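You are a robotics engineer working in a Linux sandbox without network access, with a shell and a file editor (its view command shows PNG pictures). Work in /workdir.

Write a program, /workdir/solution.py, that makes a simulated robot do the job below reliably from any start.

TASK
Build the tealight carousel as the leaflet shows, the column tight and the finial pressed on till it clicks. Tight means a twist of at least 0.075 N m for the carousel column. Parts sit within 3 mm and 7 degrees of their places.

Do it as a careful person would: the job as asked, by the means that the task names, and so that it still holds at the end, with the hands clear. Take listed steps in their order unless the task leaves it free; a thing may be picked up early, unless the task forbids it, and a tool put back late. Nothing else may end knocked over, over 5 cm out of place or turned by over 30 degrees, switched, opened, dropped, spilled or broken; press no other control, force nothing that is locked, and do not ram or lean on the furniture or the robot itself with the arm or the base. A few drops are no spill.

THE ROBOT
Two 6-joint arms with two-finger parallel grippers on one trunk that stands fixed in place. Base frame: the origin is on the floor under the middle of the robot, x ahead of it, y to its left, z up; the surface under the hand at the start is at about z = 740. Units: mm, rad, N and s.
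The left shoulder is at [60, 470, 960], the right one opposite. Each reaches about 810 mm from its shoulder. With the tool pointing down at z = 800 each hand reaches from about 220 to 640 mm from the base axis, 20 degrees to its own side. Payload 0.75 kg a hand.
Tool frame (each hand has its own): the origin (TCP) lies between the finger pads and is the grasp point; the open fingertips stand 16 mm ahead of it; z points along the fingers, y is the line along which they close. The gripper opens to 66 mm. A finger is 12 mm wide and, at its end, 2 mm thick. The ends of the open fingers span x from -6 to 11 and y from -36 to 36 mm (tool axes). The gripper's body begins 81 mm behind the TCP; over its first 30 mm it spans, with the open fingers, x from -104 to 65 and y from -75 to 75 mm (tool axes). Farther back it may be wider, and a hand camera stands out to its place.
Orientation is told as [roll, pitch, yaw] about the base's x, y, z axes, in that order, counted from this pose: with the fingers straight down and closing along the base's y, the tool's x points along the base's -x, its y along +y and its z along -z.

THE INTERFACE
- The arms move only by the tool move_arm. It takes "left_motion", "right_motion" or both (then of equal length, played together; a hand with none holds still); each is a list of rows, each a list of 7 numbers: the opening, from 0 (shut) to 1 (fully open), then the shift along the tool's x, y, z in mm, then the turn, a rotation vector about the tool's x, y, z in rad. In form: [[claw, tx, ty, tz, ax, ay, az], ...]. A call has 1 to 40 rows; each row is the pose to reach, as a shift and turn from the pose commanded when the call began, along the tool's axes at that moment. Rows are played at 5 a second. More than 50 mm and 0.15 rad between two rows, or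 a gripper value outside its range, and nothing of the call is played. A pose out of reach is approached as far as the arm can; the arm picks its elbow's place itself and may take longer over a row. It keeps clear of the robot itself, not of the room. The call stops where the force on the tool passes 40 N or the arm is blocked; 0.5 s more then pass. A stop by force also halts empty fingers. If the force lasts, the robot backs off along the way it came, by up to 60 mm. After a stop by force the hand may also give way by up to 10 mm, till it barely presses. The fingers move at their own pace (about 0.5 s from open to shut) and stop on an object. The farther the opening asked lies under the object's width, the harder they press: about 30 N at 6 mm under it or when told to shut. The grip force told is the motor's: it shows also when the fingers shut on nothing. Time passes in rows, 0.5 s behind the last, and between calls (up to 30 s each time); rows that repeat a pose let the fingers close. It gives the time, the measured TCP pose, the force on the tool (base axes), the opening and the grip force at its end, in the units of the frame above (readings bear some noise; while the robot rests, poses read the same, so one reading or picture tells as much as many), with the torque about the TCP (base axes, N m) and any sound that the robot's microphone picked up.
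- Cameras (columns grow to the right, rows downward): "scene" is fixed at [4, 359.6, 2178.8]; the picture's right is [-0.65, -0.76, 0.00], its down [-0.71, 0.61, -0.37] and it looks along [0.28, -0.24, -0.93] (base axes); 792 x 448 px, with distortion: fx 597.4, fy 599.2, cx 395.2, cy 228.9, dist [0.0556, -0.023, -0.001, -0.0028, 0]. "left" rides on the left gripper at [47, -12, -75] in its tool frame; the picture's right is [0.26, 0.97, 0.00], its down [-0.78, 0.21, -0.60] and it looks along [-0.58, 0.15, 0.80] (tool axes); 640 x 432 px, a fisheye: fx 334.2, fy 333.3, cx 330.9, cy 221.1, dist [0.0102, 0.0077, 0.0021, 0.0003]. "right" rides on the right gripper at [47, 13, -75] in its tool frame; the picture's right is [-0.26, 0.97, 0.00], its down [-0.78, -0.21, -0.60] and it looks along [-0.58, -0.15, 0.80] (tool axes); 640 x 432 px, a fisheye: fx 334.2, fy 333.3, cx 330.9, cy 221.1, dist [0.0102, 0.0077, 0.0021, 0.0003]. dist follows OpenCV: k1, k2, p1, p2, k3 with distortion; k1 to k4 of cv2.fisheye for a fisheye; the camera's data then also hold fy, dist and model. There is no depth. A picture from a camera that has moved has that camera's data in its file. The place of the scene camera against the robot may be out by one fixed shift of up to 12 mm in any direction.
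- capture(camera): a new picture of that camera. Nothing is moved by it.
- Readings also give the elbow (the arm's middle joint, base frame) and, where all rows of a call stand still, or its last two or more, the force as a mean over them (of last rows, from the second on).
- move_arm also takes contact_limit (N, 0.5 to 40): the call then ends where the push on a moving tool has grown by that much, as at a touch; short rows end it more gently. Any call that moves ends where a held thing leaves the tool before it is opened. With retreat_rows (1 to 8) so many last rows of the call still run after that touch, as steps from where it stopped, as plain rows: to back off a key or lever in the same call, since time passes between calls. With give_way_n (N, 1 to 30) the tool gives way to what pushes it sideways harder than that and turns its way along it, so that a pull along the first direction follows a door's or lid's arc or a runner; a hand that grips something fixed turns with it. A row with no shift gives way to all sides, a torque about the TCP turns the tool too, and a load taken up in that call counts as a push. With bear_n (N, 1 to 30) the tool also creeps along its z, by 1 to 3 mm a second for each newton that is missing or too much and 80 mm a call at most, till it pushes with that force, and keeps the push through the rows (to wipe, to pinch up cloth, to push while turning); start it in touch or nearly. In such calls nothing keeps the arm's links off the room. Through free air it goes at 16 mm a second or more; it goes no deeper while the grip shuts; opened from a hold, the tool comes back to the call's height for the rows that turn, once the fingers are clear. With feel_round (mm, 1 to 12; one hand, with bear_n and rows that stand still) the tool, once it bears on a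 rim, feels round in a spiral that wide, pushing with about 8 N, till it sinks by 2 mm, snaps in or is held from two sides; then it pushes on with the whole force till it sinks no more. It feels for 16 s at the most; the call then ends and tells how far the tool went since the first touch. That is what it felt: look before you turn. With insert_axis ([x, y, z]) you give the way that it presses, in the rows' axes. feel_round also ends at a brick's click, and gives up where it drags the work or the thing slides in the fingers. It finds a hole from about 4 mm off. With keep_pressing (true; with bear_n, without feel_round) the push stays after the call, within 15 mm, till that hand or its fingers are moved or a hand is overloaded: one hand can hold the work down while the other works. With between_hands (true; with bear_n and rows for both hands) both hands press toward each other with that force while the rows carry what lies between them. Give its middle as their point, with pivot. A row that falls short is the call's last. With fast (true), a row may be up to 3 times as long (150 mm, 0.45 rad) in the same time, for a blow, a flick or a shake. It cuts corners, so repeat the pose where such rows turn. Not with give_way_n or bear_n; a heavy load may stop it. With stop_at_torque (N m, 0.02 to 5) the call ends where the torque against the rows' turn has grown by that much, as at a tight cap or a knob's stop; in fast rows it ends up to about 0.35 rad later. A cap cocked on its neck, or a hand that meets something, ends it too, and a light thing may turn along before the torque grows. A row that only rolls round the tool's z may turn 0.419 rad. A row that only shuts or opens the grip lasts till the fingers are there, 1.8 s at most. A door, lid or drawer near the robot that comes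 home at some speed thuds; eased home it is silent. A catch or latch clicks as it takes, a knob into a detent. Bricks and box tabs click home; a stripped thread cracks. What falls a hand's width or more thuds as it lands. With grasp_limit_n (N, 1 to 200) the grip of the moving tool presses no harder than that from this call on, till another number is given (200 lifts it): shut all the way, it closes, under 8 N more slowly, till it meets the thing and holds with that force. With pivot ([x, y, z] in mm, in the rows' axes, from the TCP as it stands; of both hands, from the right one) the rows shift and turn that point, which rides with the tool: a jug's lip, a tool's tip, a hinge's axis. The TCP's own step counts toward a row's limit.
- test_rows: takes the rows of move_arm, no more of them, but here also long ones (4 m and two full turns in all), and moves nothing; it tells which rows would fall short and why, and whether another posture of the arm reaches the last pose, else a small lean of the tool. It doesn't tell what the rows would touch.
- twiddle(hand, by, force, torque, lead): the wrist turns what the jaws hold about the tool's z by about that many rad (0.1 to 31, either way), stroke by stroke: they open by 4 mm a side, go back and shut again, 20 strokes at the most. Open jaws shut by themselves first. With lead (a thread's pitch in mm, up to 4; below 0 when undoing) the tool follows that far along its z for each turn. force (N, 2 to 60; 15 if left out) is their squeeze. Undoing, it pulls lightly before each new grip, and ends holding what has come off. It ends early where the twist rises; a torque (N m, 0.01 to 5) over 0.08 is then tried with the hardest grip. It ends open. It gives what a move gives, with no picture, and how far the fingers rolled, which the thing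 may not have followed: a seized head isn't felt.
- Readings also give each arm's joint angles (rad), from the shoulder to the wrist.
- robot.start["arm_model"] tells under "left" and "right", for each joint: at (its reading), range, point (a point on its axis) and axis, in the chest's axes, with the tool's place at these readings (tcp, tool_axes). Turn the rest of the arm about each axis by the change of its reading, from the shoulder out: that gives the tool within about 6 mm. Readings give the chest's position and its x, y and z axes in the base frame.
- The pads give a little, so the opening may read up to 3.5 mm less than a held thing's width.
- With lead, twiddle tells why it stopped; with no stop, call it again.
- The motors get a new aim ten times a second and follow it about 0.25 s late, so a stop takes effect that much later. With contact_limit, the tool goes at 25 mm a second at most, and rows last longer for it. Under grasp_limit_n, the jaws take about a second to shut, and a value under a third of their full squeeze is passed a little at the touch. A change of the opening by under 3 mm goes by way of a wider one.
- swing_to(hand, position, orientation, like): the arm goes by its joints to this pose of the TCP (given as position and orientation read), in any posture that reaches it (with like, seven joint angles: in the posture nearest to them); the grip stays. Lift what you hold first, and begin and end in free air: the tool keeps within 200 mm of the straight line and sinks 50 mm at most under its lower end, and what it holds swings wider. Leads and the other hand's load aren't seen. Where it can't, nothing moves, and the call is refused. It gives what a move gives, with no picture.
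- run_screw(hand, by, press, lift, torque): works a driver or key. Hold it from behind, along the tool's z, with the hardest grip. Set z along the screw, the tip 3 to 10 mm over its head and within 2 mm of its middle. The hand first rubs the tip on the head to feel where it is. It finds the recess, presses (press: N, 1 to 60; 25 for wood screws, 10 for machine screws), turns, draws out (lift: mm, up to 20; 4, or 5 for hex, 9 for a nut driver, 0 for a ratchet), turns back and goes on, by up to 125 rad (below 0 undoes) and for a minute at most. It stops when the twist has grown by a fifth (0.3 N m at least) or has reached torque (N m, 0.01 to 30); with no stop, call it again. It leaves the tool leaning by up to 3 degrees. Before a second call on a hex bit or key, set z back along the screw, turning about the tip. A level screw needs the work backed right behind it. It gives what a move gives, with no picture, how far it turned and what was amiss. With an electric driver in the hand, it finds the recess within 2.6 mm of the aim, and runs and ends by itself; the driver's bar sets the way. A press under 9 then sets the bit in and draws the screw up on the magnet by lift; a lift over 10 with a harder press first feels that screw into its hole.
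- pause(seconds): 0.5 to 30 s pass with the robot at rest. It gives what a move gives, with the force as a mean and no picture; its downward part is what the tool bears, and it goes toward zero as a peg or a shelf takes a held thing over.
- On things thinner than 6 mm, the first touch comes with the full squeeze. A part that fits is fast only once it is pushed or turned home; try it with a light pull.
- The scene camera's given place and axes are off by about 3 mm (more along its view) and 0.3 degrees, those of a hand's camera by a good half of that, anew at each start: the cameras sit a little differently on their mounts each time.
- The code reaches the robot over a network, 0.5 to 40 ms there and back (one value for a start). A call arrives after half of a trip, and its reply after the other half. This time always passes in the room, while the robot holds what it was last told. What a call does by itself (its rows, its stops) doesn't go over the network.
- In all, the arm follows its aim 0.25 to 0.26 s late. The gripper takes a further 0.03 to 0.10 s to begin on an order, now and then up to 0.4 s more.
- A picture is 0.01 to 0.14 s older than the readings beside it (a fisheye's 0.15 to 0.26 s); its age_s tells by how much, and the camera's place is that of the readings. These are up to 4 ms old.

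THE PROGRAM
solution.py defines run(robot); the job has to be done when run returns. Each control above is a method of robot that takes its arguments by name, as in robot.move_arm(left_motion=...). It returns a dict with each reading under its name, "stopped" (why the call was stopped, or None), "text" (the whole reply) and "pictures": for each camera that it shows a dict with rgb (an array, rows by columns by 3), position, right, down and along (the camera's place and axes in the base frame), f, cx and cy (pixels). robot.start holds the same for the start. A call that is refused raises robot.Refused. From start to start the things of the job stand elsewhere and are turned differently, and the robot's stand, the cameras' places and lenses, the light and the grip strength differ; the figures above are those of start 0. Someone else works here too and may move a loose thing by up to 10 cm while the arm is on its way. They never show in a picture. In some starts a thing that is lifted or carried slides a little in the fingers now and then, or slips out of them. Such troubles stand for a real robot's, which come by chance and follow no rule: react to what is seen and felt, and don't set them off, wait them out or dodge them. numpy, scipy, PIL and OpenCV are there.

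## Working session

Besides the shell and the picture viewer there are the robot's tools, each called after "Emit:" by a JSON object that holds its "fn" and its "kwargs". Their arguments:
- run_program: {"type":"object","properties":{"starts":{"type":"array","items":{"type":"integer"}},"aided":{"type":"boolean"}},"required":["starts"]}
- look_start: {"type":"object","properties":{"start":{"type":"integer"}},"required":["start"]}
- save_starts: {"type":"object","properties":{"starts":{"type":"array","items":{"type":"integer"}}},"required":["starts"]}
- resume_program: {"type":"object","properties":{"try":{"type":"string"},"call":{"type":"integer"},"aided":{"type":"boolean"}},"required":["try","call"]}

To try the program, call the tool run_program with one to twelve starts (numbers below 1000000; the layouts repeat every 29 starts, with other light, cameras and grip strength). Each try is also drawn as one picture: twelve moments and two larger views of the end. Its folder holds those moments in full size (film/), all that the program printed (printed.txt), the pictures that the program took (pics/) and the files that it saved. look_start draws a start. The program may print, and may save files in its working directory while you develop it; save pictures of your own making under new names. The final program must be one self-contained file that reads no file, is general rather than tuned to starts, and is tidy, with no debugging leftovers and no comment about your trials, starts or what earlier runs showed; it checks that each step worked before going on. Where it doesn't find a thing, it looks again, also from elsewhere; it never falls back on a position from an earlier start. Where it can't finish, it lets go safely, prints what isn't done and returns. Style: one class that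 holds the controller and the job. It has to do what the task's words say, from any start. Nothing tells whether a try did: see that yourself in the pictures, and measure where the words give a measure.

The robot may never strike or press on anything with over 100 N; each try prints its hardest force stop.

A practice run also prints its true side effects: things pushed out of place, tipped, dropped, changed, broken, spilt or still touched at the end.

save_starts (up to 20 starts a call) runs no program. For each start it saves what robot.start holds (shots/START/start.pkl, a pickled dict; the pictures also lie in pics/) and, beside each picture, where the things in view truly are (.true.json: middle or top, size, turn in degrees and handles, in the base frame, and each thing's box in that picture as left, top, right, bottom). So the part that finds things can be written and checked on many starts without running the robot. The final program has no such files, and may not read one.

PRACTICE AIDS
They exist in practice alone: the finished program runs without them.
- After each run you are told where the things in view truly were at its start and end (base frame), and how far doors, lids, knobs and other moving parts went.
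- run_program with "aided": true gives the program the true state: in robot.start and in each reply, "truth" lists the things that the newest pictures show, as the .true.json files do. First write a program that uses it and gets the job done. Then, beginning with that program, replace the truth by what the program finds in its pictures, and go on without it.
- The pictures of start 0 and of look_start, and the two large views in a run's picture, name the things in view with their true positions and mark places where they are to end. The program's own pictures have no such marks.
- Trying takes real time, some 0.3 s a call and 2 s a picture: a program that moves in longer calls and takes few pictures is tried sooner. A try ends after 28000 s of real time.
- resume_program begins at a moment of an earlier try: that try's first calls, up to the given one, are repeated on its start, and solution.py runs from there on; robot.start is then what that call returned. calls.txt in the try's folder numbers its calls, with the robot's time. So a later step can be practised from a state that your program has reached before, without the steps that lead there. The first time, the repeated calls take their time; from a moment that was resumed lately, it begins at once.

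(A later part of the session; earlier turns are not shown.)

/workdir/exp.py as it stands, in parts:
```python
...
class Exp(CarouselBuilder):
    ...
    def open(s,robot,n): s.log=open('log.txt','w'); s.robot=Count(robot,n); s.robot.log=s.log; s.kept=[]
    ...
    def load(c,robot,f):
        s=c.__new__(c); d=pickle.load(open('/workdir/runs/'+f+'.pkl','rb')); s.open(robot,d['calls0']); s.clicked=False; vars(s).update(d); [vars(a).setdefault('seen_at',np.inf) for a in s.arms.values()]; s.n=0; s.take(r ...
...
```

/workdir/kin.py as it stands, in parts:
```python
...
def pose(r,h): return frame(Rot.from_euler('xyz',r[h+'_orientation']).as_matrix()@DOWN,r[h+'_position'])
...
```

```bash
cd /workdir && sed -n 171,322p runs/042_start1036/log.txt | cut -c1-330
```

```text
462/685s MARK m11 ['hub'] try 0
462/685s PICK hub right lean 48 w54 cost 14.2 open 66 [ 737. -246.  739.] roll -0 
464/690s   (off grid)
464/690s   see hub  [ 0.5  0.5 -0.   0.  -0.  -0.1] t0.92 a0.92 s0.96 n270 [o89]
467/694s    settle 2 -0.1 0.9 turn [-0.7 -0.3 -0.2] trim [ 0.9 -2.2]
472/701s    settle 5 0.2 0.5 turn [-0.1 -0.1 -0.3] trim [-3.8 -1.4]
472/701s   at [-0.5  0.2 -0.   0.1  0.1  0.3]
475/703s   (off grid)
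475/703s   grip  [ 0.2 -0.1 -1.1  0.1 -0.1  0.1] t0.91 a0.92 s0.93 n244 w53.1 1 [o90]
477/708s   grip  [ 0.2  0.  -0.2 -0.  -0.1 -0. ] t0.94 a0.97 s0.94 n244 w53.1 1 [o91]
479/711s    settle 1 1.1 0.5 turn [ 0.1 -0.5  0.1] trim [-1.  -1.1]
480/711s   grip  [ 0.1 -0.  -0.1  0.   0.   0.1] t0.94 a0.96 s0.94 n245 w53.1 1 [o92]
491/723s   pressed left 0.2 31.6(2.0;-2) 30.5(0.5;-1) 27.3(1.3;-2) 25.6(0.2;-1) 17.8(0.8;-1) 10.3(0.2;-1) 1.9(0.3;-1) 0.2(0.2;-1) 0.2(0.3;1) 0.2(0.2;3) 0.2(0.2;5)
495/727s   see base  [-0.3  1.6  0.  -0.  -0.   0. ] t0.65 a0.74 s0.69 n35 [o93]
495/727s   see deck  [-0.1 -0.4 -0.   0.  -0.  -0. ] t0.68 a0.81 s0.61 n118 [o94]
495/727s   see hub  [-0.  -0.1 -0.1 -0.   0.   0. ] t0.94 a0.96 s0.95 n260 [o95]
495/727s   SEAT hub [-0.   0.5 -0.3 -0.   0.  -0. ] t0.94 a0.96 s0.95 n260 [o96]
495/727s MARK m12 ['vane'] try 0
495/727s PICK vane left lean 12 w7 cost 4.4 open 21 [302. 189. 762.] roll -6 
498/737s   see vane  [ 0.2  0.3  0.2  1.1 -0.3 -1.1] t0.75 a0.74 s0.80 n195 [o97]
501/741s    settle 2 0.8 0.2 turn [-0.1 -1.1  0.3] trim [-0.9 -0.7]
505/746s    settle 4 0.5 0.3 turn [-0.1 -0.7  0.5] trim [-0.1 -1.1]
505/746s   at [ 0.1  0.   0.4  0.1  0.7 -0.5]
508/748s   grip  [ 0.1 -0.1 -0.4  0.6  0.8  0. ] t0.53 a0.62 s0.51 n53 w6.0 8 [o98]
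510/753s   grip  [-0.1 -0.1 -0.1  0.1  0.5 -0.1] t0.51 a0.64 s0.47 n52 w6.0 8 [o99]
510/753s   see base  [ 0.4 -1.6  0.  -0.   0.   0. ] t0.86 a0.86 s0.92 n120 [o100]
510/753s   see hub  [-0.  -0.3  0.   0.   0.  -0.1] t0.49 a0.28 s0.90 n178 [o101]
515/760s    settle 4 -2.5 1.2 turn [-0.  -0.6  0.6] trim [-1.9 -0.8]
516/760s   grip  [0. 0. 0. 0. 0. 0.] t0.41 a0.41 s0.47 n53 w6.0 8 [o102]
516/760s   see base  [ 0.1  0.1 -0.  -0.   0.   0. ] t0.88 a0.89 s0.95 n101 [o103]
516/760s   see hub  [ 0.  -0.1 -0.  -0.  -0.   0. ] t0.52 a0.32 s0.88 n174 [o104]
530/774s   pressed left 13.4 15.7(1.1;0) 14.3(1.1;1) 14.1(1.0;2) 13.9(1.3;4) 13.7(1.3;3) 13.6(1.2;5) 13.7(1.0;4) 13.7(0.8;5) 13.5(1.4;5) 13.6(1.6;7) 13.7(0.4;7) 13.7(1.1;7) 13.6(1.7;7) 13.4(3.3;7)
535/780s    settle 2 -0.7 0.8 turn [ 0.2 -0.4  0.6] trim [-1.5  0.2]
536/780s   grip  [0. 0. 0. 0. 0. 0.] t0.40 a0.40 s0.47 n53 w6.0 8 [o105]
536/780s   see base  [-0.1 -0.1 -0.  -0.   0.   0. ] t0.88 a0.86 s0.96 n103 [o106]
536/780s   see hub  [ 0.  -0.1 -0.   0.  -0.  -0.1] t0.45 a0.25 s0.87 n175 [o107]
552/796s   pressed left 13.3 17.4(0.6;-1) 14.5(0.8;-1) 14.5(1.4;0) 14.1(0.7;-0) 14.0(0.4;1) 13.9(0.6;3) 13.8(0.5;5) 13.6(0.5;6) 13.8(1.1;5) 13.7(0.6;7) 13.6(1.3;8) 13.7(0.6;6) 13.6(0.8;5) 13.3(0.8;7) 13.4(1.6;7) 13.3(2.5;7)
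558/802s    settle 3 0.2 0.3 turn [-0.2 -0.5  0.4] trim [-0.9 -1.7]
559/802s   grip  [0. 0. 0. 0. 0. 0.] t0.43 a0.45 s0.47 n53 w6.0 8 [o108]
559/802s   see base  [-0.1 -0.1 -0.  -0.   0.   0. ] t0.86 a0.85 s0.93 n103 [o109]
559/802s   see hub  [ 0.   0.   0.  -0.   0.   0.1] t0.52 a0.31 s0.90 n165 [o110]
559/802s   turned hub 11
575/818s   pressed left 13.8 16.3(0.4;-2) 14.5(1.4;-3) 14.3(0.3;-1) 14.1(0.3;-2) 14.0(0.5;1) 13.9(0.3;2) 13.5(0.2;4) 13.4(0.3;5) 13.2(0.8;8) 13.4(0.5;8) 13.4(1.1;7) 13.5(1.7;8) 13.6(0.3;7) 13.8(0.8;7) 13.7(2.1;7) 13.8(3.2;7)
580/824s    settle 2 -0.5 0.2 turn [-0.2 -0.2  0.3] trim [-0.4 -1.4]
581/824s   grip NO [0. 0. 0. 0. 0. 0.] t0.37 a0.34 s0.47 n53 w6.0 8 [o111]
581/824s TROUBLE Trouble('the vane has shifted in the fingers')
581/824s  lay down
591/848s  find vane 2 0.85 [482. 148. 762.] [-34.  11.  30.] [o112]
591/848s MARK m13 ['vane'] try 1
591/848s PICK vane right lean 0 w7 cost 7.9 open 21 [ 352. -191.  766.] roll -2 
594/858s   see vane  [ 0.   0.5  0.2  1.2  0.2 -0.4] t0.82 a0.93 s0.77 n116 [o113]
598/863s    settle 3 -0.0 0.3 turn [ 0.3  0.2 -0. ] trim [-0.2 -2.7]
600/865s    settle 2 0.9 0.7 turn [ 1.  -0.3 -0.1] trim [ 1.  -4.3]
600/865s   at [ 0.1 -0.5  0.9 -1.   0.3  0.1]
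603/868s   grip  [-0.5 -0.  -0.3 -0.1 -0.8 -0.1] t0.61 a0.77 s0.55 n54 w5.9 7 [o114]
606/878s   grip  [ 0.7 -0.   0.  -0.5  7.  -0.5] t0.65 a0.83 s0.58 n53 w5.8 8 [o115]
606/878s   see base  [-0.3 -0.4  0.   0.  -0.   0. ] t0.90 a0.89 s0.97 n110 [o116]
606/878s   see hub  [ 0.  -0.1 -0.   0.  -0.  -0. ] t0.45 a0.24 s0.87 n158 [o117]
606/878s   turned hub -7
610/884s    settle 3 -1.3 0.3 turn [ 0.7 -0.1  0.1] trim [-0.3 -2.3]
611/884s   grip  [-0.2  0.   0.3  0.2  0.3  0. ] t0.56 a0.63 s0.57 n56 w5.8 7 [o118]
611/884s   see base  [ 0.1  0.   0.   0.  -0.   0. ] t0.91 a0.94 s0.96 n85 [o119]
611/884s   see hub NO [-0.  0.  0. -0. -0.  0.] t0.41 a0.20 s0.89 n155 [o120]
626/899s   pressed left 12.8 16.5(0.7;-5) 15.9(0.9;-1) 14.6(1.2;-1) 13.6(0.4;1) 13.2(0.9;3) 13.1(1.0;5) 13.1(1.0;2) 13.0(0.9;5) 12.9(0.8;5) 12.9(0.9;5) 12.9(1.7;4) 12.7(0.7;8) 12.7(1.8;8) 12.8(1.5;6) 12.8(1.5;6)
630/903s    settle 1 0.2 0.2 turn [ 0.5 -0.   0.2] trim [-1.2 -1.8]
631/903s   grip  [-0.1 -0.   0.1  0.1 -0.1 -0.1] t0.60 a0.70 s0.59 n53 w5.8 7 [o121]
631/903s   see base  [ 0.1 -0.   0.   0.   0.   0. ] t0.91 a0.93 s0.97 n86 [o122]
631/903s   see hub NO [ 0.1  0.1  0.  -0.   0.   0.2] t0.40 a0.19 s0.91 n151 [o123]
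631/903s   SIDE LOOK hub
635/916s   see base  [ 0.1  0.2  0.  -0.  -0.  -0. ] t0.84 a0.78 s0.93 n203 [o124]
635/916s   see deck  [-0.1  0.4  0.  -0.   0.  -0.2] t0.53 a0.75 s0.40 n134 [o125]
635/916s   see hub  [-0.   0.3 -0.   0.  -0.  -0.2] t0.57 a0.35 s0.93 n263 [o126]
635/916s   turned hub 9
639/930s   grip  [ 0.5  0.1 -0.1 -0.1  1.9  0.1] t0.63 a0.80 s0.58 n54 w5.8 6 [o127]
639/930s   see base  [-0.2 -0.2  0.   0.  -0.   0. ] t0.92 a0.96 s0.97 n90 [o128]
639/930s   see hub  [ 0.  -0.1  0.   0.   0.  -0.1] t0.45 a0.23 s0.92 n153 [o129]
639/930s   turned hub -7
642/935s    settle 2 0.4 0.2 turn [0.3 0.  0.2] trim [-0.4 -0.8]
643/935s   grip  [-0.6 -0.1  0.2  0.1 -1.6 -0.1] t0.61 a0.73 s0.58 n53 w5.8 7 [o130]
643/935s   see base  [0. 0. 0. 0. 0. 0.] t0.91 a0.94 s0.97 n78 [o131]
643/935s   see hub NO [ 0. -0.  0.  0. -0. -0.] t0.41 a0.19 s0.90 n151 [o132]
659/951s   pressed left 11.9 13.6(1.7;-2) 12.9(0.4;-1) 12.8(0.4;-0) 12.6(0.4;3) 12.6(0.4;4) 12.4(0.5;6) 12.4(0.4;8) 11.9(0.3;8) 12.1(1.2;5) 12.0(0.5;8) 11.9(1.0;7) 12.0(0.8;7) 12.0(0.7;6) 11.8(1.8;8) 12.0(2.4;11) 11.9(2.9;11)
663/956s    settle 1 0.2 1.4 turn [ 0.6 -0.6  0.3] trim [-0.3 -2.7]
664/956s   grip  [-0.1  0.   0.1 -0.2 -0.1 -0. ] t0.60 a0.72 s0.58 n53 w5.8 6 [o133]
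664/956s   see base  [ 0.  0.  0.  0. -0.  0.] t0.91 a0.94 s0.96 n83 [o134]
664/956s   see hub  [ 0.  0.  0. -0.  0. -0.] t0.43 a0.22 s0.90 n153 [o135]
681/973s   pressed left 11.8 16.6(0.4;-3) 15.2(0.4;-2) 14.7(1.0;1) 12.9(0.2;1) 12.7(0.3;-0) 12.5(0.4;2) 12.3(0.5;4) 12.1(0.5;5) 12.0(0.8;8) 11.9(0.8;8) 11.9(1.7;8) 11.9(0.5;5) 11.8(1.1;9) 11.8(1.0;9) 12.0(0.4;9) 12.0(2.4;7) 11.8(3.1;9)
688/980s    settle 4 -2.2 0.2 turn [ 0.5 -0.2 -0.1] trim [-0.8 -4.4]
689/980s   grip  [ 0.  -0.   0.   0.1  0.4 -0.1] t0.57 a0.64 s0.59 n53 w5.8 7 [o136]
689/980s   see base  [ 0.2 -0.   0.   0.  -0.   0. ] t0.92 a0.95 s0.97 n81 [o137]
689/980s   see hub NO [-0.   0.   0.   0.   0.  -0.8] t0.40 a0.19 s0.88 n172 [o138]
689/980s   SIDE LOOK hub
693/994s   see base  [ 0.1  0.2  0.  -0.  -0.   0. ] t0.86 a0.80 s0.96 n200 [o139]
693/994s   see deck  [ 0.   0.   0.  -0.   0.   0.2] t0.54 a0.77 s0.41 n135 [o140]
693/994s   see hub  [-0.1  0.1  0.   0.  -0.  -0.1] t0.56 a0.35 s0.93 n263 [o141]
693/994s   turned hub 9
697/1007s   grip  [-0.2 -0.1 -0.1 -0.1 -0.3 -0.1] t0.61 a0.75 s0.58 n53 w5.8 6 [o142]
697/1007s   see base  [-0.1 -0.2  0.   0.  -0.   0. ] t0.92 a0.94 s0.97 n90 [o143]
697/1007s   see hub NO [ 0.1 -0.1 -0.   0.   0.   0.1] t0.42 a0.21 s0.89 n147 [o144]
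697/1007s TROUBLE Trouble('the vane does not go in')
697/1007s  lay down
708/1032s  find vane 2 0.88 [ 436. -213.  761.] [-32.  12.  30.] [o145]
708/1032s MARK m14 ['vane'] try 2
708/1032s PICK vane left lean 0 w7 cost 6.7 open 21 [482. 148. 762.] roll -34 
711/1042s   see vane  [-0.1  0.1  0.2  0.3  0.7 -0.4] t0.74 a0.72 s0.79 n198 [o146]
714/1046s    settle 2 -0.1 0.2 turn [-0.4 -0.   0.4] trim [ 0.3 -0.8]
717/1050s    settle 3 -0.2 0.3 turn [-0.4 -0.3  0.5] trim [-2.1 -2. ]
717/1050s   at [ 0.   0.  -0.2  0.4  0.3 -0.5]
720/1052s   grip  [-0.3 -0.2 -0.1  0.4 -0.7 -0.2] t0.55 a0.66 s0.53 n57 w5.9 7 [o147]
722/1058s   grip  [-0.1  0.1  0.1 -0.5  0.3 -0. ] t0.61 a0.76 s0.57 n54 w5.9 7 [o148]
722/1058s   see base  [ 0.1 -0.1 -0.  -0.  -0.   0. ] t0.90 a0.90 s0.97 n102 [o149]
722/1058s   see hub  [ 0.  -0.1 -0.   0.  -0.  -0. ] t0.52 a0.31 s0.92 n162 [o150]
727/1064s    settle 4 2.3 0.6 turn [-1.  -0.5  0.4] trim [-1.4 -4.9]
728/1064s   grip  [-0.1  0.1 -0.1 -0.2  0.1  0. ] t0.55 a0.64 s0.55 n54 w5.9 8 [o151]
728/1064s   see base  [-0.1  0.1 -0.  -0.  -0.   0. ] t0.90 a0.91 s0.97 n94 [o152]
728/1064s   see hub  [ 0.  0. -0. -0. -0.  0.] t0.52 a0.31 s0.92 n160 [o153]
747/1084s   pressed left 14.0 20.0(0.7;-3) 20.1(1.2;-1) 16.7(0.6;-5) 17.1(1.3;-2) 15.6(1.2;-4) 15.1(0.3;-1) 14.9(0.2;2) 14.7(1.3;3) 14.5(1.4;4) 14.4(1.7;6) 14.3(1.2;2) 14.1(0.9;6) 14.1(0.8;7) 14.0(1.8;8) 14.0(1.4;6) 14.1(2.1;5) 14.1(0.8;5) 14.1(1.9;4) 14.0(0.3;9)
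752/1089s    settle 2 -0.5 0.8 turn [-0.4  0.   0.1] trim [-2.3 -4.1]
753/1089s   grip  [ 0.   0.   0.1 -0.2  0.1 -0. ] t0.56 a0.66 s0.55 n54 w5.9 8 [o154]
753/1089s   see base  [ 0.  -0.1 -0.  -0.  -0.   0. ] t0.91 a0.94 s0.96 n89 [o155]
753/1089s   see hub  [-0.  -0.1 -0.  -0.  -0.  -0. ] t0.52 a0.31 s0.90 n158 [o156]
769/1105s   pressed left 14.2 16.6(0.3;-4) 16.6(1.1;-2) 15.0(1.0;-3) 14.9(1.1;-1) 14.7(0.8;1) 14.4(0.8;3) 14.3(0.7;5) 14.3(1.1;8) 14.2(1.2;6) 14.3(0.4;4) 14.2(1.0;7) 14.1(1.6;8) 14.2(0.7;8) 14.2(2.0;8) 14.2(0.6;7) 14.2(2.6;7)
774/1110s    settle 2 -1.3 1.1 turn [ 0.  -0.1  0.3] trim [-1.6 -1.2]
775/1110s   grip  [ 0.1  0.  -0.1  0.1 -0.1  0. ] t0.55 a0.63 s0.55 n54 w5.9 8 [o157]
775/1110s   see base  [-0.1  0.  -0.  -0.  -0.   0. ] t0.91 a0.94 s0.96 n87 [o158]
775/1110s   see hub  [ 0.  0. -0. -0. -0. -0.] t0.54 a0.34 s0.92 n157 [o159]
789/1124s   pressed left 14.0 14.4(0.6;-2) 14.3(0.1;-0) 14.2(0.7;-0) 14.1(0.8;1) 14.0(0.8;4) 13.9(0.7;5) 14.0(0.7;7) 13.8(0.4;7) 13.8(0.4;7) 13.8(0.9;8) 13.9(0.8;7) 13.8(0.9;8) 14.1(1.4;8) 14.0(2.2;6)
796/1132s    settle 4 -0.2 1.0 turn [-0.4 -0.2  0. ] trim [-1.6 -2.3]
797/1132s   grip  [-0.  -0.  -0.  -0.   0.1 -0.1] t0.56 a0.65 s0.55 n54 w5.9 8 [o160]
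797/1132s   see base  [-0.1 -0.  -0.  -0.  -0.   0. ] t0.91 a0.93 s0.96 n89 [o161]
797/1132s   see hub  [ 0. -0.  0. -0. -0.  0.] t0.52 a0.31 s0.91 n160 [o162]
823/1158s   pressed left 13.8 18.1(0.5;-3) 16.4(1.8;-5) 16.7(3.3;-8) 19.7(1.6;-5) 20.1(1.4;-8) 22.0(1.6;-5) 22.0(1.5;-2) 18.7(2.3;-4) 17.2(2.7;-5) 17.4(0.3;-4) 17.3(1.4;-2) 15.1(0.1;-3) 14.7(0.6;-4) 14.6(0.7;-1) 14.3(0.8;1) 14.2(0.8;2) 14.1(1.2;3) 14.0(1.3;6) 14.0(1.0;7) 14.0(0.8;7) 13.9(0.3;9) 14.0(1.1;9) 14.0(1.6;8) 13.9(2.0;8
827/1162s    settle 1 -0.5 0.2 turn [-0.4 -0.3  0.5] trim [-1.1 -2.8]
828/1162s   grip  [ 0.1  0.  -0.1 -0.   0.3 -0. ] t0.54 a0.60 s0.55 n54 w5.9 8 [o163]
828/1162s   see base  [-0.1 -0.1 -0.  -0.  -0.   0. ] t0.90 a0.92 s0.96 n89 [o164]
828/1162s   see hub  [-0.  -0.  -0.  -0.  -0.  -0.1] t0.51 a0.30 s0.91 n162 [o165]
844/1179s   pressed left 13.8 16.3(1.3;-1) 14.6(0.4;0) 14.4(1.2;2) 14.1(1.2;2) 14.1(1.2;2) 13.9(1.0;4) 13.9(0.6;6) 13.9(0.6;8) 13.9(0.4;7) 13.7(0.5;8) 13.8(1.3;7) 13.9(0.8;7) 13.9(1.4;7) 13.9(1.2;7) 13.9(2.1;6) 13.8(0.5;9)
850/1186s    settle 3 -0.6 0.6 turn [ 0.  -0.4  0.4] trim [-2.5  2.5]
851/1186s   grip  [-0.   0.  -0.1 -0.1  0.4 -0.1] t0.54 a0.60 s0.55 n54 w5.9 8 [o166]
851/1186s   see base  [-0.1 -0.1 -0.   0.  -0.   0. ] t0.90 a0.92 s0.96 n89 [o167]
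851/1186s   see hub  [ 0. -0. -0. -0. -0.  0.] t0.52 a0.31 s0.92 n159 [o168]
866/1201s   pressed left 14.2 17.7(0.8;1) 14.7(1.0;-0) 14.5(0.6;4) 14.4(0.7;5) 14.4(0.8;6) 14.3(1.4;7) 14.2(0.9;5) 14.2(0.8;8) 14.0(0.7;8) 14.1(1.7;7) 14.1(0.7;9) 14.1(0.3;8) 14.1(1.0;11) 14.1(1.7;10) 14.2(2.3;9)
871/1206s    settle 2 -1.3 0.2 turn [-0.2 -0.1  0.2] trim [-2.   2.4]
872/1206s   grip  [ 0.   0.  -0.1 -0.   0.2 -0. ] t0.56 a0.64 s0.57 n54 w5.9 8 [o169]
872/1206s   see base  [ 0.  -0.2 -0.  -0.  -0.   0. ] t0.91 a0.93 s0.96 n88 [o170]
872/1206s   see hub  [-0.  0. -0. -0. -0. -0.] t0.50 a0.29 s0.90 n161 [o171]
887/1222s   pressed left 13.8 15.1(0.5;-2) 14.6(0.1;1) 14.4(0.8;3) 14.0(0.9;2) 14.0(0.6;4) 13.8(0.9;6) 14.0(1.3;8) 14.0(1.0;6) 13.9(0.8;8) 13.8(0.6;10) 14.0(1.0;9) 13.9(0.9;8) 13.9(1.4;8) 13.8(1.2;10) 13.8(2.0;10)
889/1224s TROUBLE Trouble('the vane does not go in')
889/1224s  lay down
899/1244s  find vane 2 0.88 [498. 146. 762.] [-33.  12.  30.] [o172]
899/1244s MARK m15 ['vane'] try 3
899/1244s PICK vane right lean 12 w7 cost 6.1 open 21 [ 436. -213.  761.] roll -32 
```

```bash
cd /workdir && cat om.py; python3 om.py 042_start1036 95 101 104 110 117 126 135 150
```

```text
import sys,glob,cv2,numpy as np
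d=glob.glob('/workdir/runs/'+sys.argv[1])[0]; idx=[]
for a in sys.argv[2:]: idx+=range(int(a.split('-')[0]),int(a.split('-')[-1])+1)
ims=[cv2.imread(d+'/o%03d.jpg'%i) for i in idx]; ims=[i for i in ims if i is not None]; c=min(5,len(ims))
while len(ims)%c: ims.append(0*ims[0])
cv2.imwrite('/workdir/v/a.png',np.vstack([np.hstack(ims[i:i+c]) for i in range(0,len(ims),c)]))
```

View /workdir/v/a.png

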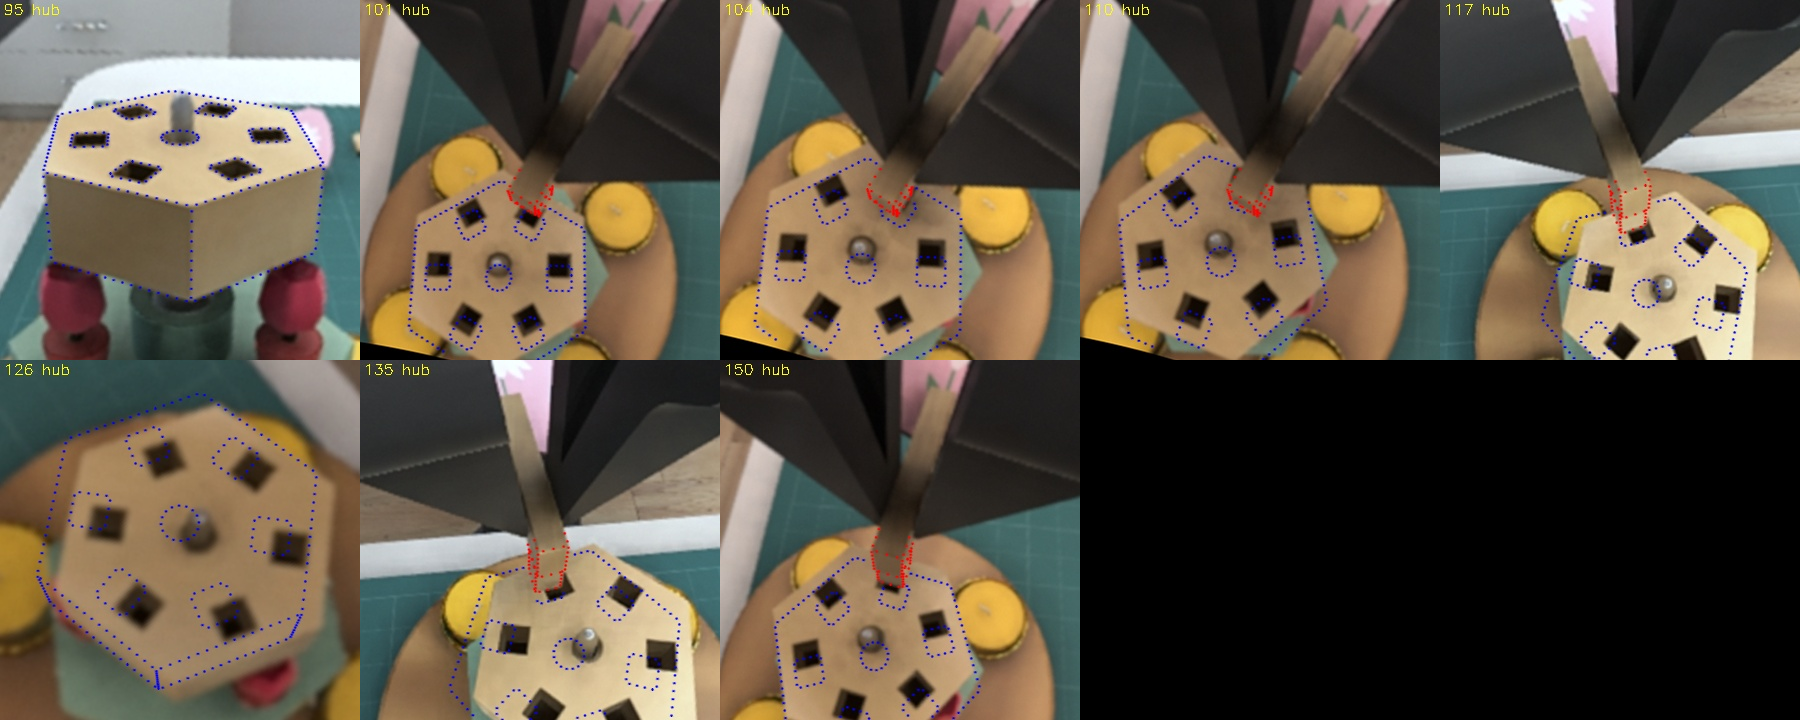

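```bash
cd /workdir && python3 - <<'E'
import pickle,sol,numpy as np
np.set_printoptions(precision=1,suppress=True)
for m in (5,6,7,8,9,10,11,12,13,14,21):
    d=pickle.load(open(f'runs/042_start1036/m{m}.pkl','rb'))
    print(m,*[f"{t.kind} {t.pose[:3,3]} {np.degrees(np.arccos(min(1,t.pose[2,2]))):.1f}" for t in d['things'] if t.fitted and t.kind in('base','column','deck','hub')])
E
sed -n 77,170p runs/042_start1036/log.txt | grep -v settle | cut -c1-200; grep -n "ON_AXIS\|^SEATED\|^LEVEL\|^UNTURNED\|^FREE\|^HELD" src/*.py; cat src/b2_parts.py src/b3_sight.py
```

```text
5 base [361.1  -3.3 748. ] 0.0
6 base [361.3  -3.5 748. ] 0.0 column [361.3  -3.5 770. ] 0.0
7 base [358.8  -3.  748. ] 0.0 column [358.8  -3.  770. ] 0.0
8 base [359.3  -3.3 748. ] 0.0 deck [358.5  -2.5 813.9] 0.0 column [359.3  -3.3 770. ] 0.0
9 base [359.1  -3.2 748. ] 0.0 deck [359.4  -2.5 814. ] 0.0 column [359.1  -3.2 770. ] 0.0
10 base [358.8  -2.6 748. ] 0.0 deck [358.1  -2.8 814.2] 0.0 column [358.8  -2.6 770. ] 0.0
11 base [359.   -2.8 748. ] 0.0 deck [358.8  -3.6 814.1] 0.0 column [359.   -2.8 770. ] 0.0
12 base [358.6  -1.2 748. ] 0.0 deck [358.9  -4.1 814. ] 0.0 hub [358.4  -3.9 859.7] 0.0 column [358.6  -1.2 770. ] 0.0
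13 base [359.   -2.9 748. ] 0.0 deck [359.2  -5.8 814. ] 0.0 hub [359.2  -7.7 859.7] 0.0 column [359.   -2.9 770. ] 0.0
14 base [359.   -3.2 748. ] 0.0 deck [358.5  -3.2 814.1] 0.0 hub [360.2  -7.2 859.7] 0.0 column [359.   -3.2 770. ] 0.0
21 base [358.5  -3.8 748. ] 0.0 deck [358.   -4.3 814.1] 0.0 hub [358.9  -8.9 859.8] 0.0 column [358.5  -3.8 770. ] 0.0
187/301s MARK m5 ['column'] try 0
187/301s PICK column left lean 24 w14 cost 1.6 open 28 [557. 155. 748.] roll 0 
190/307s   see column  [ 0.   0.1 -0.  -0.  -0.   0.3] t0.84 a0.83 s0.89 n199 [o37]
198/319s   at [ 0.3 -0.4 -0.7 -0.4 -0.3 -0.7]
201/321s   grip  [-1.2  0.1 -0.  -0.2 -1.1 -0.2] t0.80 a0.80 s0.85 n148 w12.4 12 [o38]
203/325s   grip  [-0.1 -0.   0.6 -0.1 -0.5 -0.2] t0.79 a0.80 s0.82 n147 w12.4 12 [o39]
203/325s   see base  [-0.   0.   0.  -0.   0.  -0.9] t0.87 a0.84 s0.96 n114 [o40]
207/329s   grip  [-0.  -0.1 -0.1  0.   0.  -0.2] t0.73 a0.79 s0.71 n147 w12.4 12 [o41]
207/329s   see base  [ 0.1  0.  -0.  -0.   0.   0.1] t0.88 a0.88 s0.95 n105 [o42]
212/335s   pressed left 3.1 11.0(1.5;-2) 9.0(0.8;-1) 7.2(0.4;-1) 3.1(0.4;2) 3.1(0.1;5)
216/339s   see base  [ 0.1 -0.2  0.  -0.   0.  -0.1] t0.90 a0.89 s0.96 n130 [o43]
216/339s   SEAT column [-0.2 -0.1  3.5 -0.2 -0.2  2.1] t0.76 a0.86 s0.70 n199 [o44]
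216/339s MARK m6 ['tightening'] try 0
216/339s PICK column right lean 0 w25 cost 0.0 open 44 [361.  -3. 770.] roll -0 
220/356s   see base  [-0.   0.1  0.   0.  -0.   0.9] t0.92 a0.93 s0.97 n122 [o45]
225/362s   at [-0.1  0.3 -0.3 -0.8  0.8 -0.1]
318/492s   screw 0.48 q6 -1.36 [3.7 1.2 8.8]
322/496s   see base  [-0.  0.  0.  0. -0. -2.] t0.90 a0.89 s0.97 n110 [o46]
322/496s MARK m7 ['deck'] try 0
322/496s PICK deck left lean 24 w25 cost 2.3 open 39 [423. 431. 744.] roll -6 
326/507s   see deck  [ 0.3  0.5  0.5 -0.1  0.1  0.2] t0.85 a0.84 s0.89 n294 [o47]
334/517s   at [-0.5 -0.2 -1.4  0.5  0.3 -0.3]
337/520s   grip  [ 0.2  0.  -0.1 -0.  -0.  -0.4] t0.88 a0.89 s0.90 n210 w23.8 1 [o48]
340/528s   grip  [ 0.2 -0.  -0.3 -0.1  0.3 -0.1] t0.80 a0.75 s0.88 n209 w23.8 5 [o49]
340/528s   see base  [ 0.2  0.1  0.   0.   0.  -0.4] t0.86 a0.97 s0.94 n33 [o50]
349/538s   grip  [-0.   0.  -0.  -0.  -0.2  0.1] t0.83 a0.82 s0.87 n210 w23.8 1 [o51]
349/538s   see base  [ 0.2 -0.3 -0.   0.   0.  -1.6] t0.76 a0.81 s0.87 n36 [o52]
361/552s   pressed left 0.3 47.1(1.1;-3) 46.9(1.2;-1) 44.2(1.0;-1) 41.1(0.2;-2) 35.0(0.7;0) 24.3(0.5;-3) 18.5(0.4;-0) 9.8(0.6;-1) 4.0(0.3;0) 0.5(0.4;1) 0.4(0.1;3) 0.3(0.1;6)
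365/556s   see base  [ 0. -0. -0.  0.  0.  0.] t0.87 a0.90 s0.93 n81 [o53]
365/556s   see deck  [-0.  0. -0. -0. -0.  0.] t0.85 a0.84 s0.88 n258 [o54]
365/556s   SEAT deck [ 0.1 -0.2 -0.3 -0.4 -0.2 -0. ] t0.87 a0.87 s0.90 n258 [o55]
365/556s MARK m8 ['tulip'] try 0
365/556s PICK tulip right lean 12 w15 cost 2.8 open 29 [ 590. -426.  740.] roll 0 
368/566s   see tulip  [-0.1 -0.1 -0.  -0.  -0.  -0.2] t0.76 a0.79 s0.79 n99 [o56]
377/576s   at [ 1.1 -0.1  1.  -0.1  0.5 -0.4]
380/579s   grip  [-0.6 -0.  -1.  -0.2  0.6  0. ] t0.69 a0.69 s0.78 n62 w13.8 9 [o57]
382/586s   grip  [ 0.1  0.  -0.  -0.1  0.4  0. ] t0.69 a0.70 s0.77 n64 w13.8 10 [o58]
382/586s   see base  [-0.1  0.1  0.  -0.   0.  -0. ] t0.88 a0.89 s0.96 n90 [o59]
382/586s   see deck  [ 0. -0.  0. -0.  0. -0.] t0.89 a0.93 s0.90 n137 [o60]
386/590s   grip  [-0.1 -0.1 -0.   0.1 -0.2 -0. ] t0.72 a0.75 s0.78 n64 w13.8 10 [o61]
386/590s   see base  [-0.  -0.1  0.  -0.   0.  -0. ] t0.85 a0.83 s0.95 n88 [o62]
386/590s   see deck  [-0. -0.  0. -0. -0. -0.] t0.89 a0.98 s0.87 n111 [o63]
393/598s   pressed left -0.8 10.6(0.5;1) 7.1(0.9;1) 3.6(0.5;-1) -0.2(0.8;-1) -0.2(1.1;1) -0.3(0.1;3) -0.8(0.9;5)
397/602s   see base  [ 0.  0.  0. -0.  0. -0.] t0.91 a0.91 s0.97 n102 [o64]
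397/602s   see deck  [ 0.  0.  0.  0. -0. -0.] t0.86 a0.86 s0.89 n221 [o65]
397/602s   SEAT tulip [-0.2  0.3  0.4 -0.1  0.4 -0.2] t0.77 a0.80 s0.81 n86 [o66]
397/602s MARK m9 ['tulip'] try 0
397/602s PICK tulip right lean 24 w15 cost 4.8 open 29 [ 638. -363.  740.] roll -0 
399/608s   see tulip  [-0.  -0.3  0.  -0.   0.  -0.3] t0.81 a0.86 s0.81 n106 [o67]
409/620s   at [ 0.5 -0.2  0.2  0.1 -0.1 -0.2]
412/622s   grip  [-0.   0.1 -0.5 -0.2  0.1  0.1] t0.70 a0.76 s0.74 n62 w13.5 10 [o68]
414/628s   grip  [ 0.7  0.1  0.6 -0.1 -0.2  0.1] t0.74 a0.82 s0.76 n63 w13.5 1 [o69]
414/628s   see base  [-0.4  0.5  0.  -0.   0.   0. ] t0.88 a0.91 s0.94 n75 [o70]
414/628s   see deck  [ 0. -0.  0. -0. -0.  0.] t0.92 a0.97 s0.93 n174 [o71]
418/632s   grip  [ 0.   0.   0.  -0.2 -0.1  0.1] t0.79 a0.88 s0.79 n66 w13.5 1 [o72]
418/632s   see base  [ 0.1 -0.1  0.  -0.   0.   0. ] t0.85 a0.83 s0.95 n83 [o73]
418/632s   see deck  [ 0. -0.  0. -0.  0. -0.] t0.89 a0.92 s0.92 n129 [o74]
427/641s   pressed left 0.2 12.0(1.1;-0) 9.6(0.4;-0) 7.1(0.3;-1) 3.6(0.8;-2) 0.5(0.7;-1) 0.2(0.3;-0) 0.1(0.0;2) 0.0(0.1;4) 0.2(0.6;6)
431/645s   see base  [-0.1  0.2  0.  -0.   0.   0. ] t0.89 a0.89 s0.95 n99 [o75]
431/645s   see deck  [-0. -0.  0.  0. -0. -0.] t0.90 a0.94 s0.90 n171 [o76]
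431/645s   SEAT tulip [ 0.1 -0.2  0.3  0.6 -0.   0.2] t0.79 a0.81 s0.83 n87 [o77]
431/645s MARK m10 ['tulip'] try 0
431/645s PICK tulip right lean 24 w15 cost 7.9 open 29 [ 592. -153.  748.] roll -0 
433/651s   see tulip  [ 0.  -0.   0.  -0.  -0.   0.2] t0.80 a0.85 s0.81 n108 [o78]
442/662s   at [ 0.3  0.2 -0.6  0.1  0.6 -0.1]
445/664s   grip  [-0.9 -0.2 -0.9  0.1  1.1 -0. ] t0.72 a0.78 s0.75 n64 w13.7 8 [o79]
447/669s   grip  [-0.2 -0.1  0.1  0.2 -0.6 -0.1] t0.71 a0.76 s0.75 n62 w13.7 10 [o80]
447/669s   see base  [ 0.1 -0.4 -0.   0.  -0.   0. ] t0.84 a0.93 s0.90 n42 [o81]
447/669s   see deck  [ 0.  0. -0. -0.  0. -0.] t0.81 a0.81 s0.88 n112 [o82]
451/673s   grip  [ 0.1  0.  -0.1  0.  -0.  -0. ] t0.57 a0.78 s0.54 n25 w13.7 12 [o83]
451/673s   see base  [ 0. -0.  0.  0. -0.  0.] t0.85 a0.95 s0.91 n39 [o84]
451/673s   see deck  [ 0.  -0.  -0.  -0.   0.  -0.1] t0.79 a0.77 s0.87 n108 [o85]
458/681s   pressed left -0.6 8.7(1.4;-2) 7.8(0.1;-1) 4.7(0.6;-2) 1.1(0.5;-0) 0.0(0.3;1) -0.2(0.8;3) -0.6(0.5;5)
462/685s   see base  [ 0.   0.2 -0.  -0.  -0.   0. ] t0.89 a0.98 s0.92 n58 [o86]
462/685s   see deck  [ 0. -0. -0. -0.  0.  0.] t0.83 a0.86 s0.84 n132 [o87]
462/685s   SEAT tulip [ 0.3 -0.  -0.3 -0.2 -0.1 -0.7] t0.69 a0.84 s0.68 n39 [o88]
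src/b3x_colour.py:183:FREE = np.array([3, 3, 3, .1, .1, .1])
src/b3x_colour.py:184:LEVEL = np.array([3, 3, .01, 1e-4, 1e-4, .1])
src/b3x_colour.py:185:UNTURNED = np.array([3, 3, .01, 1e-4, 1e-4, .002])
src/b3x_colour.py:186:ON_AXIS = np.array([.6, .6, .1, 1e-4, 1e-4, .1])
src/b3x_colour.py:187:SEATED = np.array([.7, .7, 3, .06, .06, .1])
src/b3x_colour.py:188:HELD = np.array([1.5, .3, 1.5, .015, .05, .015])
src/cf_find.py:237:        turn = max((fit_edges([view], shape, rotor.pose @ frame(rot_z(turn)), ON_AXIS, (5, 3, 2), screens)
src/cf_find.py:240:        merits = np.array([fit_edges([view], shape, step @ rotor.pose, ON_AXIS, (2,), screens)[1]
src/cf_find.py:251:        if self.confirm(rotor, view, ON_AXIS, (3, 2)):


# ---------------------------------------------------------- the kit and the hand
ANY, WOOD, PINK, RED, YELLOW, MINT, GREY, BRASS, TEAL, WHITE, GLARE = range(11)
BASE_TOP, RING_TOP = 22.0, 27.0
RINGS = ring(64, BASE_TOP, 4, np.pi / 4)
DECK_HOLES = ring(27, 12, 3)
HUB_HOLES = ring(19, 20, 6)
HOLES = {'deck': DECK_HOLES, 'hub': HUB_HOLES}
DECK_SEAT, SHAFT_TOP, PIN_TOP = 44.0, 90.0, 120.0


def prism(across_flats, height, sides):
    radius = across_flats / 2 / np.cos(np.pi / sides)
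    return lathe([(radius, 0), (radius, height)], sides, np.pi / sides)


def square_hole(centre, yaw, side):
    return ring(side / 2 ** .5, centre[2], 4, yaw + np.pi / 4, centre)


BLADE = carry(frame(rot_x(.49), [0, 0, 7]), [(x, side * y, z) for side in (-1, 1) for z in (-.7, .7)
                                             for x, y in ((28, 8), (74, 25), (82, 22), (86, 10))])
SHAPES = {
    'base': make_shape(
        [(lathe([(90, 0), (90, 19), (87, BASE_TOP)], 48), WOOD), (lathe([(3.8, BASE_TOP), (3.8, 32.5)], 12), ANY)],
        [ring(21.8, RING_TOP, 32, 0, centre) for centre in RINGS], 3),
    'tealight': make_shape([(lathe([(18.9, 0), (18.9, 15.5)], 32), YELLOW)]),
    'column': make_shape([(prism(25, 41.3, 8), GREY), (lathe([(7, 41), (7, SHAFT_TOP)]), GREY),
                          (lathe([(2.45, SHAFT_TOP), (2.45, 118.6), (1.5, 119.6)], 12), ANY)]),
    'deck': make_shape([(prism(73.8, 12, 6), MINT), (lathe([(12.4, 12), (12.4, 26)]), MINT)],
                       [ring(3.5, 12, 12, 0, centre) for centre in DECK_HOLES] + [ring(7.6, 26, 16)]),
    'tulip': make_shape([(lathe([(2, 0), (2.95, 1), (2.95, 9)], 12), ANY), (lathe([(5.9, 9), (7.5, 20.8)]), RED),
                         (lathe([(1.7, 20.8), (1.7, 27)], 8), ANY),
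                         (lathe([(5.8, 27), (7.3, 32), (5.1, 38.7)]), RED)], spacing=1.5),
    'hub': make_shape([(prism(53.9, 20, 6), WOOD)],
                      [square_hole(centre, k * np.pi / 3, 7.6) for k, centre in enumerate(HUB_HOLES)]
                      + [ring(4, 20, 16)]),
    'vane': make_shape([(box((-4.9, 41.8), (-3.35, 3.35), (0, 12.8)), WOOD),
                        (np.vstack([box((-3.4, 3.4), (-3.35, 3.35), (-12.8, 0)),
                                    box((-2.6, 2.6), (-2.6, 2.6), (-13.9,))]), WOOD), (BLADE, PINK)]),
    'finial': make_shape([(lathe([(8.4, 0), (8.4, 21), (5.2, 25.7), (.8, 28.5)]), BRASS)], spacing=1.5),
    'vane rack': make_shape([(box((-10, 10), (-75, 75), (0, 18)), WOOD)]
                            + [(box((10, 41), (y - 3.5, y + 3.5), (0, 18)), WOOD) for y in (-60, 0, 60)],
                            spacing=3),
    'tulip rack': make_shape([(box((-11, 11), (-64, 64), (0, 12)), WOOD)], spacing=3),
}

# The parts and their numbers, in the order of the leaflet's steps.
KIT = {'base': 1, 'tealight': 4, 'column': 1, 'deck': 1, 'tulip': 3, 'hub': 1, 'vane': 6, 'finial': 1}
# The radius and the height of the parts' flat tops, on which a thing may come to lie.
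TOPS = {'base': (88, BASE_TOP), 'tealight': (18, 15.5), 'deck': (37, 12)}
# The racks that are built onto the mat, from its middle.
RACKS = (('vane rack', -90, 255), ('vane rack', -90, -255), ('tulip rack', 115, -290))
# The leaflet on its stand, and the wooden things drawn in its lower row.
LEAFLET = make_shape([(np.vstack([box((0, 150), (-210, 210), (0,)), box((150,), (-210, 210), (260,))]), ANY)],
                     spacing=6)
FIGURES = make_shape([(carry(frame(rot_y(-np.pi / 3)), lathe([(r, -1), (r, 0)], 12, 0, (x, y))), WOOD)
                      for x, y, r in ((73, 161, 17), (38, 81, 20), (50, 0, 11), (55, -81, 21), (68, -161, 24))])

# The finger on the tool's +y side, as it is when the hand is shut.
FINGER = np.vstack([box((-1.5, 9), (0, 2.3), (16,)), box((-23, 18), (3, 20), (-26,)),
                    box((-33, 28), (3, 33), (-48,)), box((-27, 20), (3, 33), (-72,))])
# The stretches of its outline that its own camera sees against the room.
FINGER_OUTLINE = np.array([[(-.95, .04, 16), (-15.6, 3.96, -26)], [(8.83, 2.34, 16), (17.4, 19.8, -26)],
                           [(-.95, .04, 16), (8.83, .04, 16)]])
FINGERS = {side: make_shape([(FINGER * [1, side, 1], ANY)]) for side in (1, -1)}


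# ---------------------------------------------------------------------- sight
def mount_from_fingers(views, hand):
    """Where a camera truly sits on its hand, by the outline of the dark fingers in its views."""
    share = ((np.arange(20) + .7) / 20.4)[:, None, None]
    stretch = FINGER_OUTLINE[:, 1] - FINGER_OUTLINE[:, 0]
    outline = (FINGER_OUTLINE[:, 0] + stretch * share).reshape(-1, 3)
    along = np.tile(unit(stretch), (len(share), 1))
    offset = np.zeros(3)
    for reach in (20, 15, 10, 6, 4, 3, 3):
        information, pull = np.eye(3) / 4, -offset / 4
        for view, side in ((view, side) for view in views for side in (1, -1)):
            camera = Record(**{**vars(view), 'pose': shift(*offset) @ MOUNT[hand]})
            points = (outline + [0, view.width / 2, 0]) * [1, side, 1]
            pixels, normal, slope = edge_frames(camera, points, along * [1, side, 1])
            inside = project(camera, [3, side * (view.width / 2 + 3), 5])
            outward = np.sign(((pixels - inside) * normal).sum(1))[:, None]
            steps = np.arange(-reach - 3, reach + 3.1, .5)
            light = 10 + sample(view.rgb.max(2).astype(np.float32),
                                pixels[:, None] + (normal * outward)[:, None] * steps[:, None])
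            start = (np.log(light[:, 6:-2] / light[:, 2:-6]) / np.sqrt(light[:, 2:-6])).argmax(1)
            rise = np.take_along_axis(light, start[:, None] + np.arange(9), 1)
            bright = np.clip((rise - rise[:, :1]) / (rise[:, 8:] - rise[:, :1] + 1e-3), 0, 1).sum(1)
            miss = steps[start + 8] - (bright - .5) / 2
            weighted = (-slope * outward).T * (np.clip(2 * np.log(rise[:, 8] / rise[:, 0]), 0, 1)
                                               / (1 + (2 * miss / reach) ** 2) ** 2)
            information, pull = information - weighted @ (slope * outward), pull + weighted @ miss
        offset = offset + np.linalg.solve(information, pull)
    return shift(*offset) @ MOUNT[hand]
```

```bash
cd /workdir && cat t18.py; cat st.py | head -30; sed -n 150,200p src/b3x_colour.py; grep -n "def fit_edges" -A42 src/*.py | cut -d- -f3- | cut -c1-130
```

```text
from st import *
import collections,importlib
old=importlib.import_module('good_037')
res=collections.Counter(); bad=[]
for f in sorted(glob.glob('runs/%s/v0*.pkl'%sys.argv[1])):
    run,call=f.split('/')[1],int(f[-8:-4])
    if call<330 or (run=='038_start70' and 638<call<946) or (run=='038_start74' and call in(736,743)): continue
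    d=load_views(f); v=d['views'][0]
    if not any(t.kind=='deck' and t.fitted for t in d['things']): continue
    s,v=state(run,call); s.nudged_rotors=set()
    for kind,per,n in (('deck',120,3),('hub',60,6)):
        for r in s.parts(kind,True):
            k=len(s.riders(r))
            if np.linalg.norm(v.pose[:3,3]-r.pose[:3,3])>300 or (kind=='hub' and k in(0,6)) or (kind=='deck' and s.parts('hub',True)): continue
            p0=r.pose
            for name,cls in (('old',old.CarouselBuilder),('new',CarouselBuilder)):
              for a in (0,60 if call%2 else -60):
                s.put_at(r,p0@frame(rot_z(np.radians(a)))); cls.see_rotor(s,r,v)
                e=np.degrees(difference(r.pose,p0)[5]); e=wrap(e,120) if kind=='deck' and k in(0,3) else e
                ok=abs(e)<25; res[kind,name,abs(a),ok]+=1
                if not ok and a==0: bad.append((name,kind,k,run,call,round(e)))
            s.put_at(r,p0)
for k in sorted(res): print(k,res[k])
print(bad)
import sys; sys.path.insert(0,'/workdir')
from t6 import *
def state(run,call):
    d=load_views(glob.glob('/workdir/runs/%s/v%04d.pkl'%(run,call))[0]); s=blank(d['mat']); s.things=d['things']; s.arms=d['arms']
    m=pickle.load(open(glob.glob('/workdir/runs/%s/m1.pkl'%run)[0],'rb')); s.leaflet=m['leaflet']; s.tight=True
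    return s,d['views'][0]
_state=state
def state(run,call):
    s,v=_state(run,call); label_colours(v,s.mat,s.arms[v.hand].gain); return s,v
np.set_printoptions(precision=2,suppress=True,linewidth=170)
        steps[0] = 0
        for _ in range(2):
            poses = about(shape.middle, Rotation.from_rotvec(steps[:, 3:]).as_matrix() @ pose[:3, :3],
                          carry(pose, shape.middle) + steps[:, :3])
            merits = merit(poses)
            best = np.argsort(-merits)
            steps = np.array([steps[best[0]], steps[best[:4]].mean(0), steps[best[:10]].mean(0)])
        pose, spread = poses[best[0]], np.multiply(spread, .7)
    return pose, merits[best[0]]


def orientations(rolls, pitches, yaws):
    """The rotations for all combinations of these angles, in degrees."""
    return Rotation.from_euler('xyz', [(a, b, c) for a in rolls for b in pitches for c in yaws], True).as_matrix()


# For each kind: the colour that marks it, a point amid that colour, the heights over the ground
# and the breadth at which it is looked for, and the ways in which it stands or lies.
ROUND = np.arange(0, 360, 15)
MARKS = {
    'base': (WOOD, (0, 0, 22), (22,), 45, orientations([0], [0], [0])),
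    'tealight': (YELLOW, (0, 0, 15), (15,), 9, orientations([0], [0], [0])),
    'deck': (MINT, (0, 0, 12), (12,), 18, orientations([0], [0], range(0, 60, 10))),
    'hub': (WOOD, (0, 0, 18), (18,), 13, orientations([0], [0], range(0, 60, 10))),
    'tulip': (RED, (0, 0, 28), (28, 8), 4, orientations([0], [0], [0])),
    'column': (GREY, (0, 0, 25), (25, 12), 7, orientations([0], [0], [0])),
    'finial': (BRASS, (0, 0, 14), (14, 8), 4, orientations([0], [0], [0])),
    'vane': (PINK, (62, 0, 7), (5, 14, 24), 8, orientations(ROUND, (-24, -12, 0, 14, 30), range(0, 360, 12))),
}
FALLEN = np.vstack([orientations([180], [0], (0, 30)), orientations([0], [90], ROUND)])
# The turn after which a part looks the same again, and in how many steps that is tried.
SYMMETRY = {'base': (np.pi / 2, 10), 'deck': (2 * np.pi / 3, 6), 'hub': (np.pi / 3, 3), 'column': (np.pi / 4, 3)}
# How far a fit may shift and turn a part: one that lies anyhow, and one that stands level.
FREE = np.array([3, 3, 3, .1, .1, .1])
LEVEL = np.array([3, 3, .01, 1e-4, 1e-4, .1])
UNTURNED = np.array([3, 3, .01, 1e-4, 1e-4, .002])
ON_AXIS = np.array([.6, .6, .1, 1e-4, 1e-4, .1])
SEATED = np.array([.7, .7, 3, .06, .06, .1])
HELD = np.array([1.5, .3, 1.5, .015, .05, .015])
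# How far a held part may have slid down in the fingers.
SLIDES = np.arange(2.5, 28, 2.5)
# The trust that a fit needs to count at all, and to need no second look.
TRUST, SURE = .42, .6
# The changes that take a vane to poses that look much like its own: turned over, rolled, shifted.
MISTAKES = np.array([shift(x=x, z=6.6) @ frame(rot_x(roll)) @ shift(z=-6.6)
                     for x, roll in ((0, np.pi), (0, 0), (0, .45), (0, -.45), (6, 0), (-6, 0))])
# The tool's orientations for a picture, and the point between the fingers that it is aimed by.
VIEWING = orientations([0], range(-15, 60, 15), ROUND) @ DOWN
SIGHT = np.array([6.0, 0.0, 16.0])
# The places, from the mat's middle, that the left camera surveys; the right one mirrors them.
SURVEY = ((100, 300), (90, 90), (-20, 180), (40, 450), (-110, 400), (-130, 200), (-90, 30))
src/b1_shapes.py:141:def fit_edges(views, shape, pose, spread, reaches=(6, 4, 3, 2, 2), screens=(), hinge=None):
    """Moves a pose till the shape's edges lie on those of the views. spread tells how far it may
    shift and turn in the frame hinge, or else in its own. Gives the pose, the share of the edges
    that were found, and the number that were looked for."""
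    anchor = hinge = pose if hinge is None else hinge
    hinged, axes = inverse(hinge) @ pose, np.kron(np.eye(2), hinge[:3, :3])
    stiffness = axes @ np.diag(1 / np.square(spread)) @ axes.T
    agreement, total = 0.0, 0
    for reach in reaches:
        found = []
        for view in views:
            index = visible_edges(view, shape, pose, screens)
            if len(index):
                points = carry(pose, shape.points[index])
                offset, clarity, slope = match_edges(view, points, shape.along[index] @ pose[:3, :3].T, reach)
                found.append(np.c_[slope, np.cross(points - hinge[:3, 3], slope), offset, clarity])
        if not found:
            return pose, 0.0, 0
        found = np.vstack(found)
        slopes, offset, clarity = found[:, :6], found[:, 6], found[:, 7]
        drift, step = difference(hinge, anchor), np.zeros(6)
        for scale in (reach, reach / 2, reach / 3, reach / 3):
            weighted = slopes.T * clarity / (1 + ((offset - slopes @ step) / scale) ** 2) ** 2 * .5
            step = np.linalg.solve(weighted @ slopes + stiffness, weighted @ offset - stiffness @ drift)
        hinge = nudged(hinge, step)
        pose, total = hinge @ hinged, len(offset)
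        agreement = np.mean(np.minimum(2 * clarity, 1) * (np.abs(offset - slopes @ step) < 1))
    return pose, agreement, total
```

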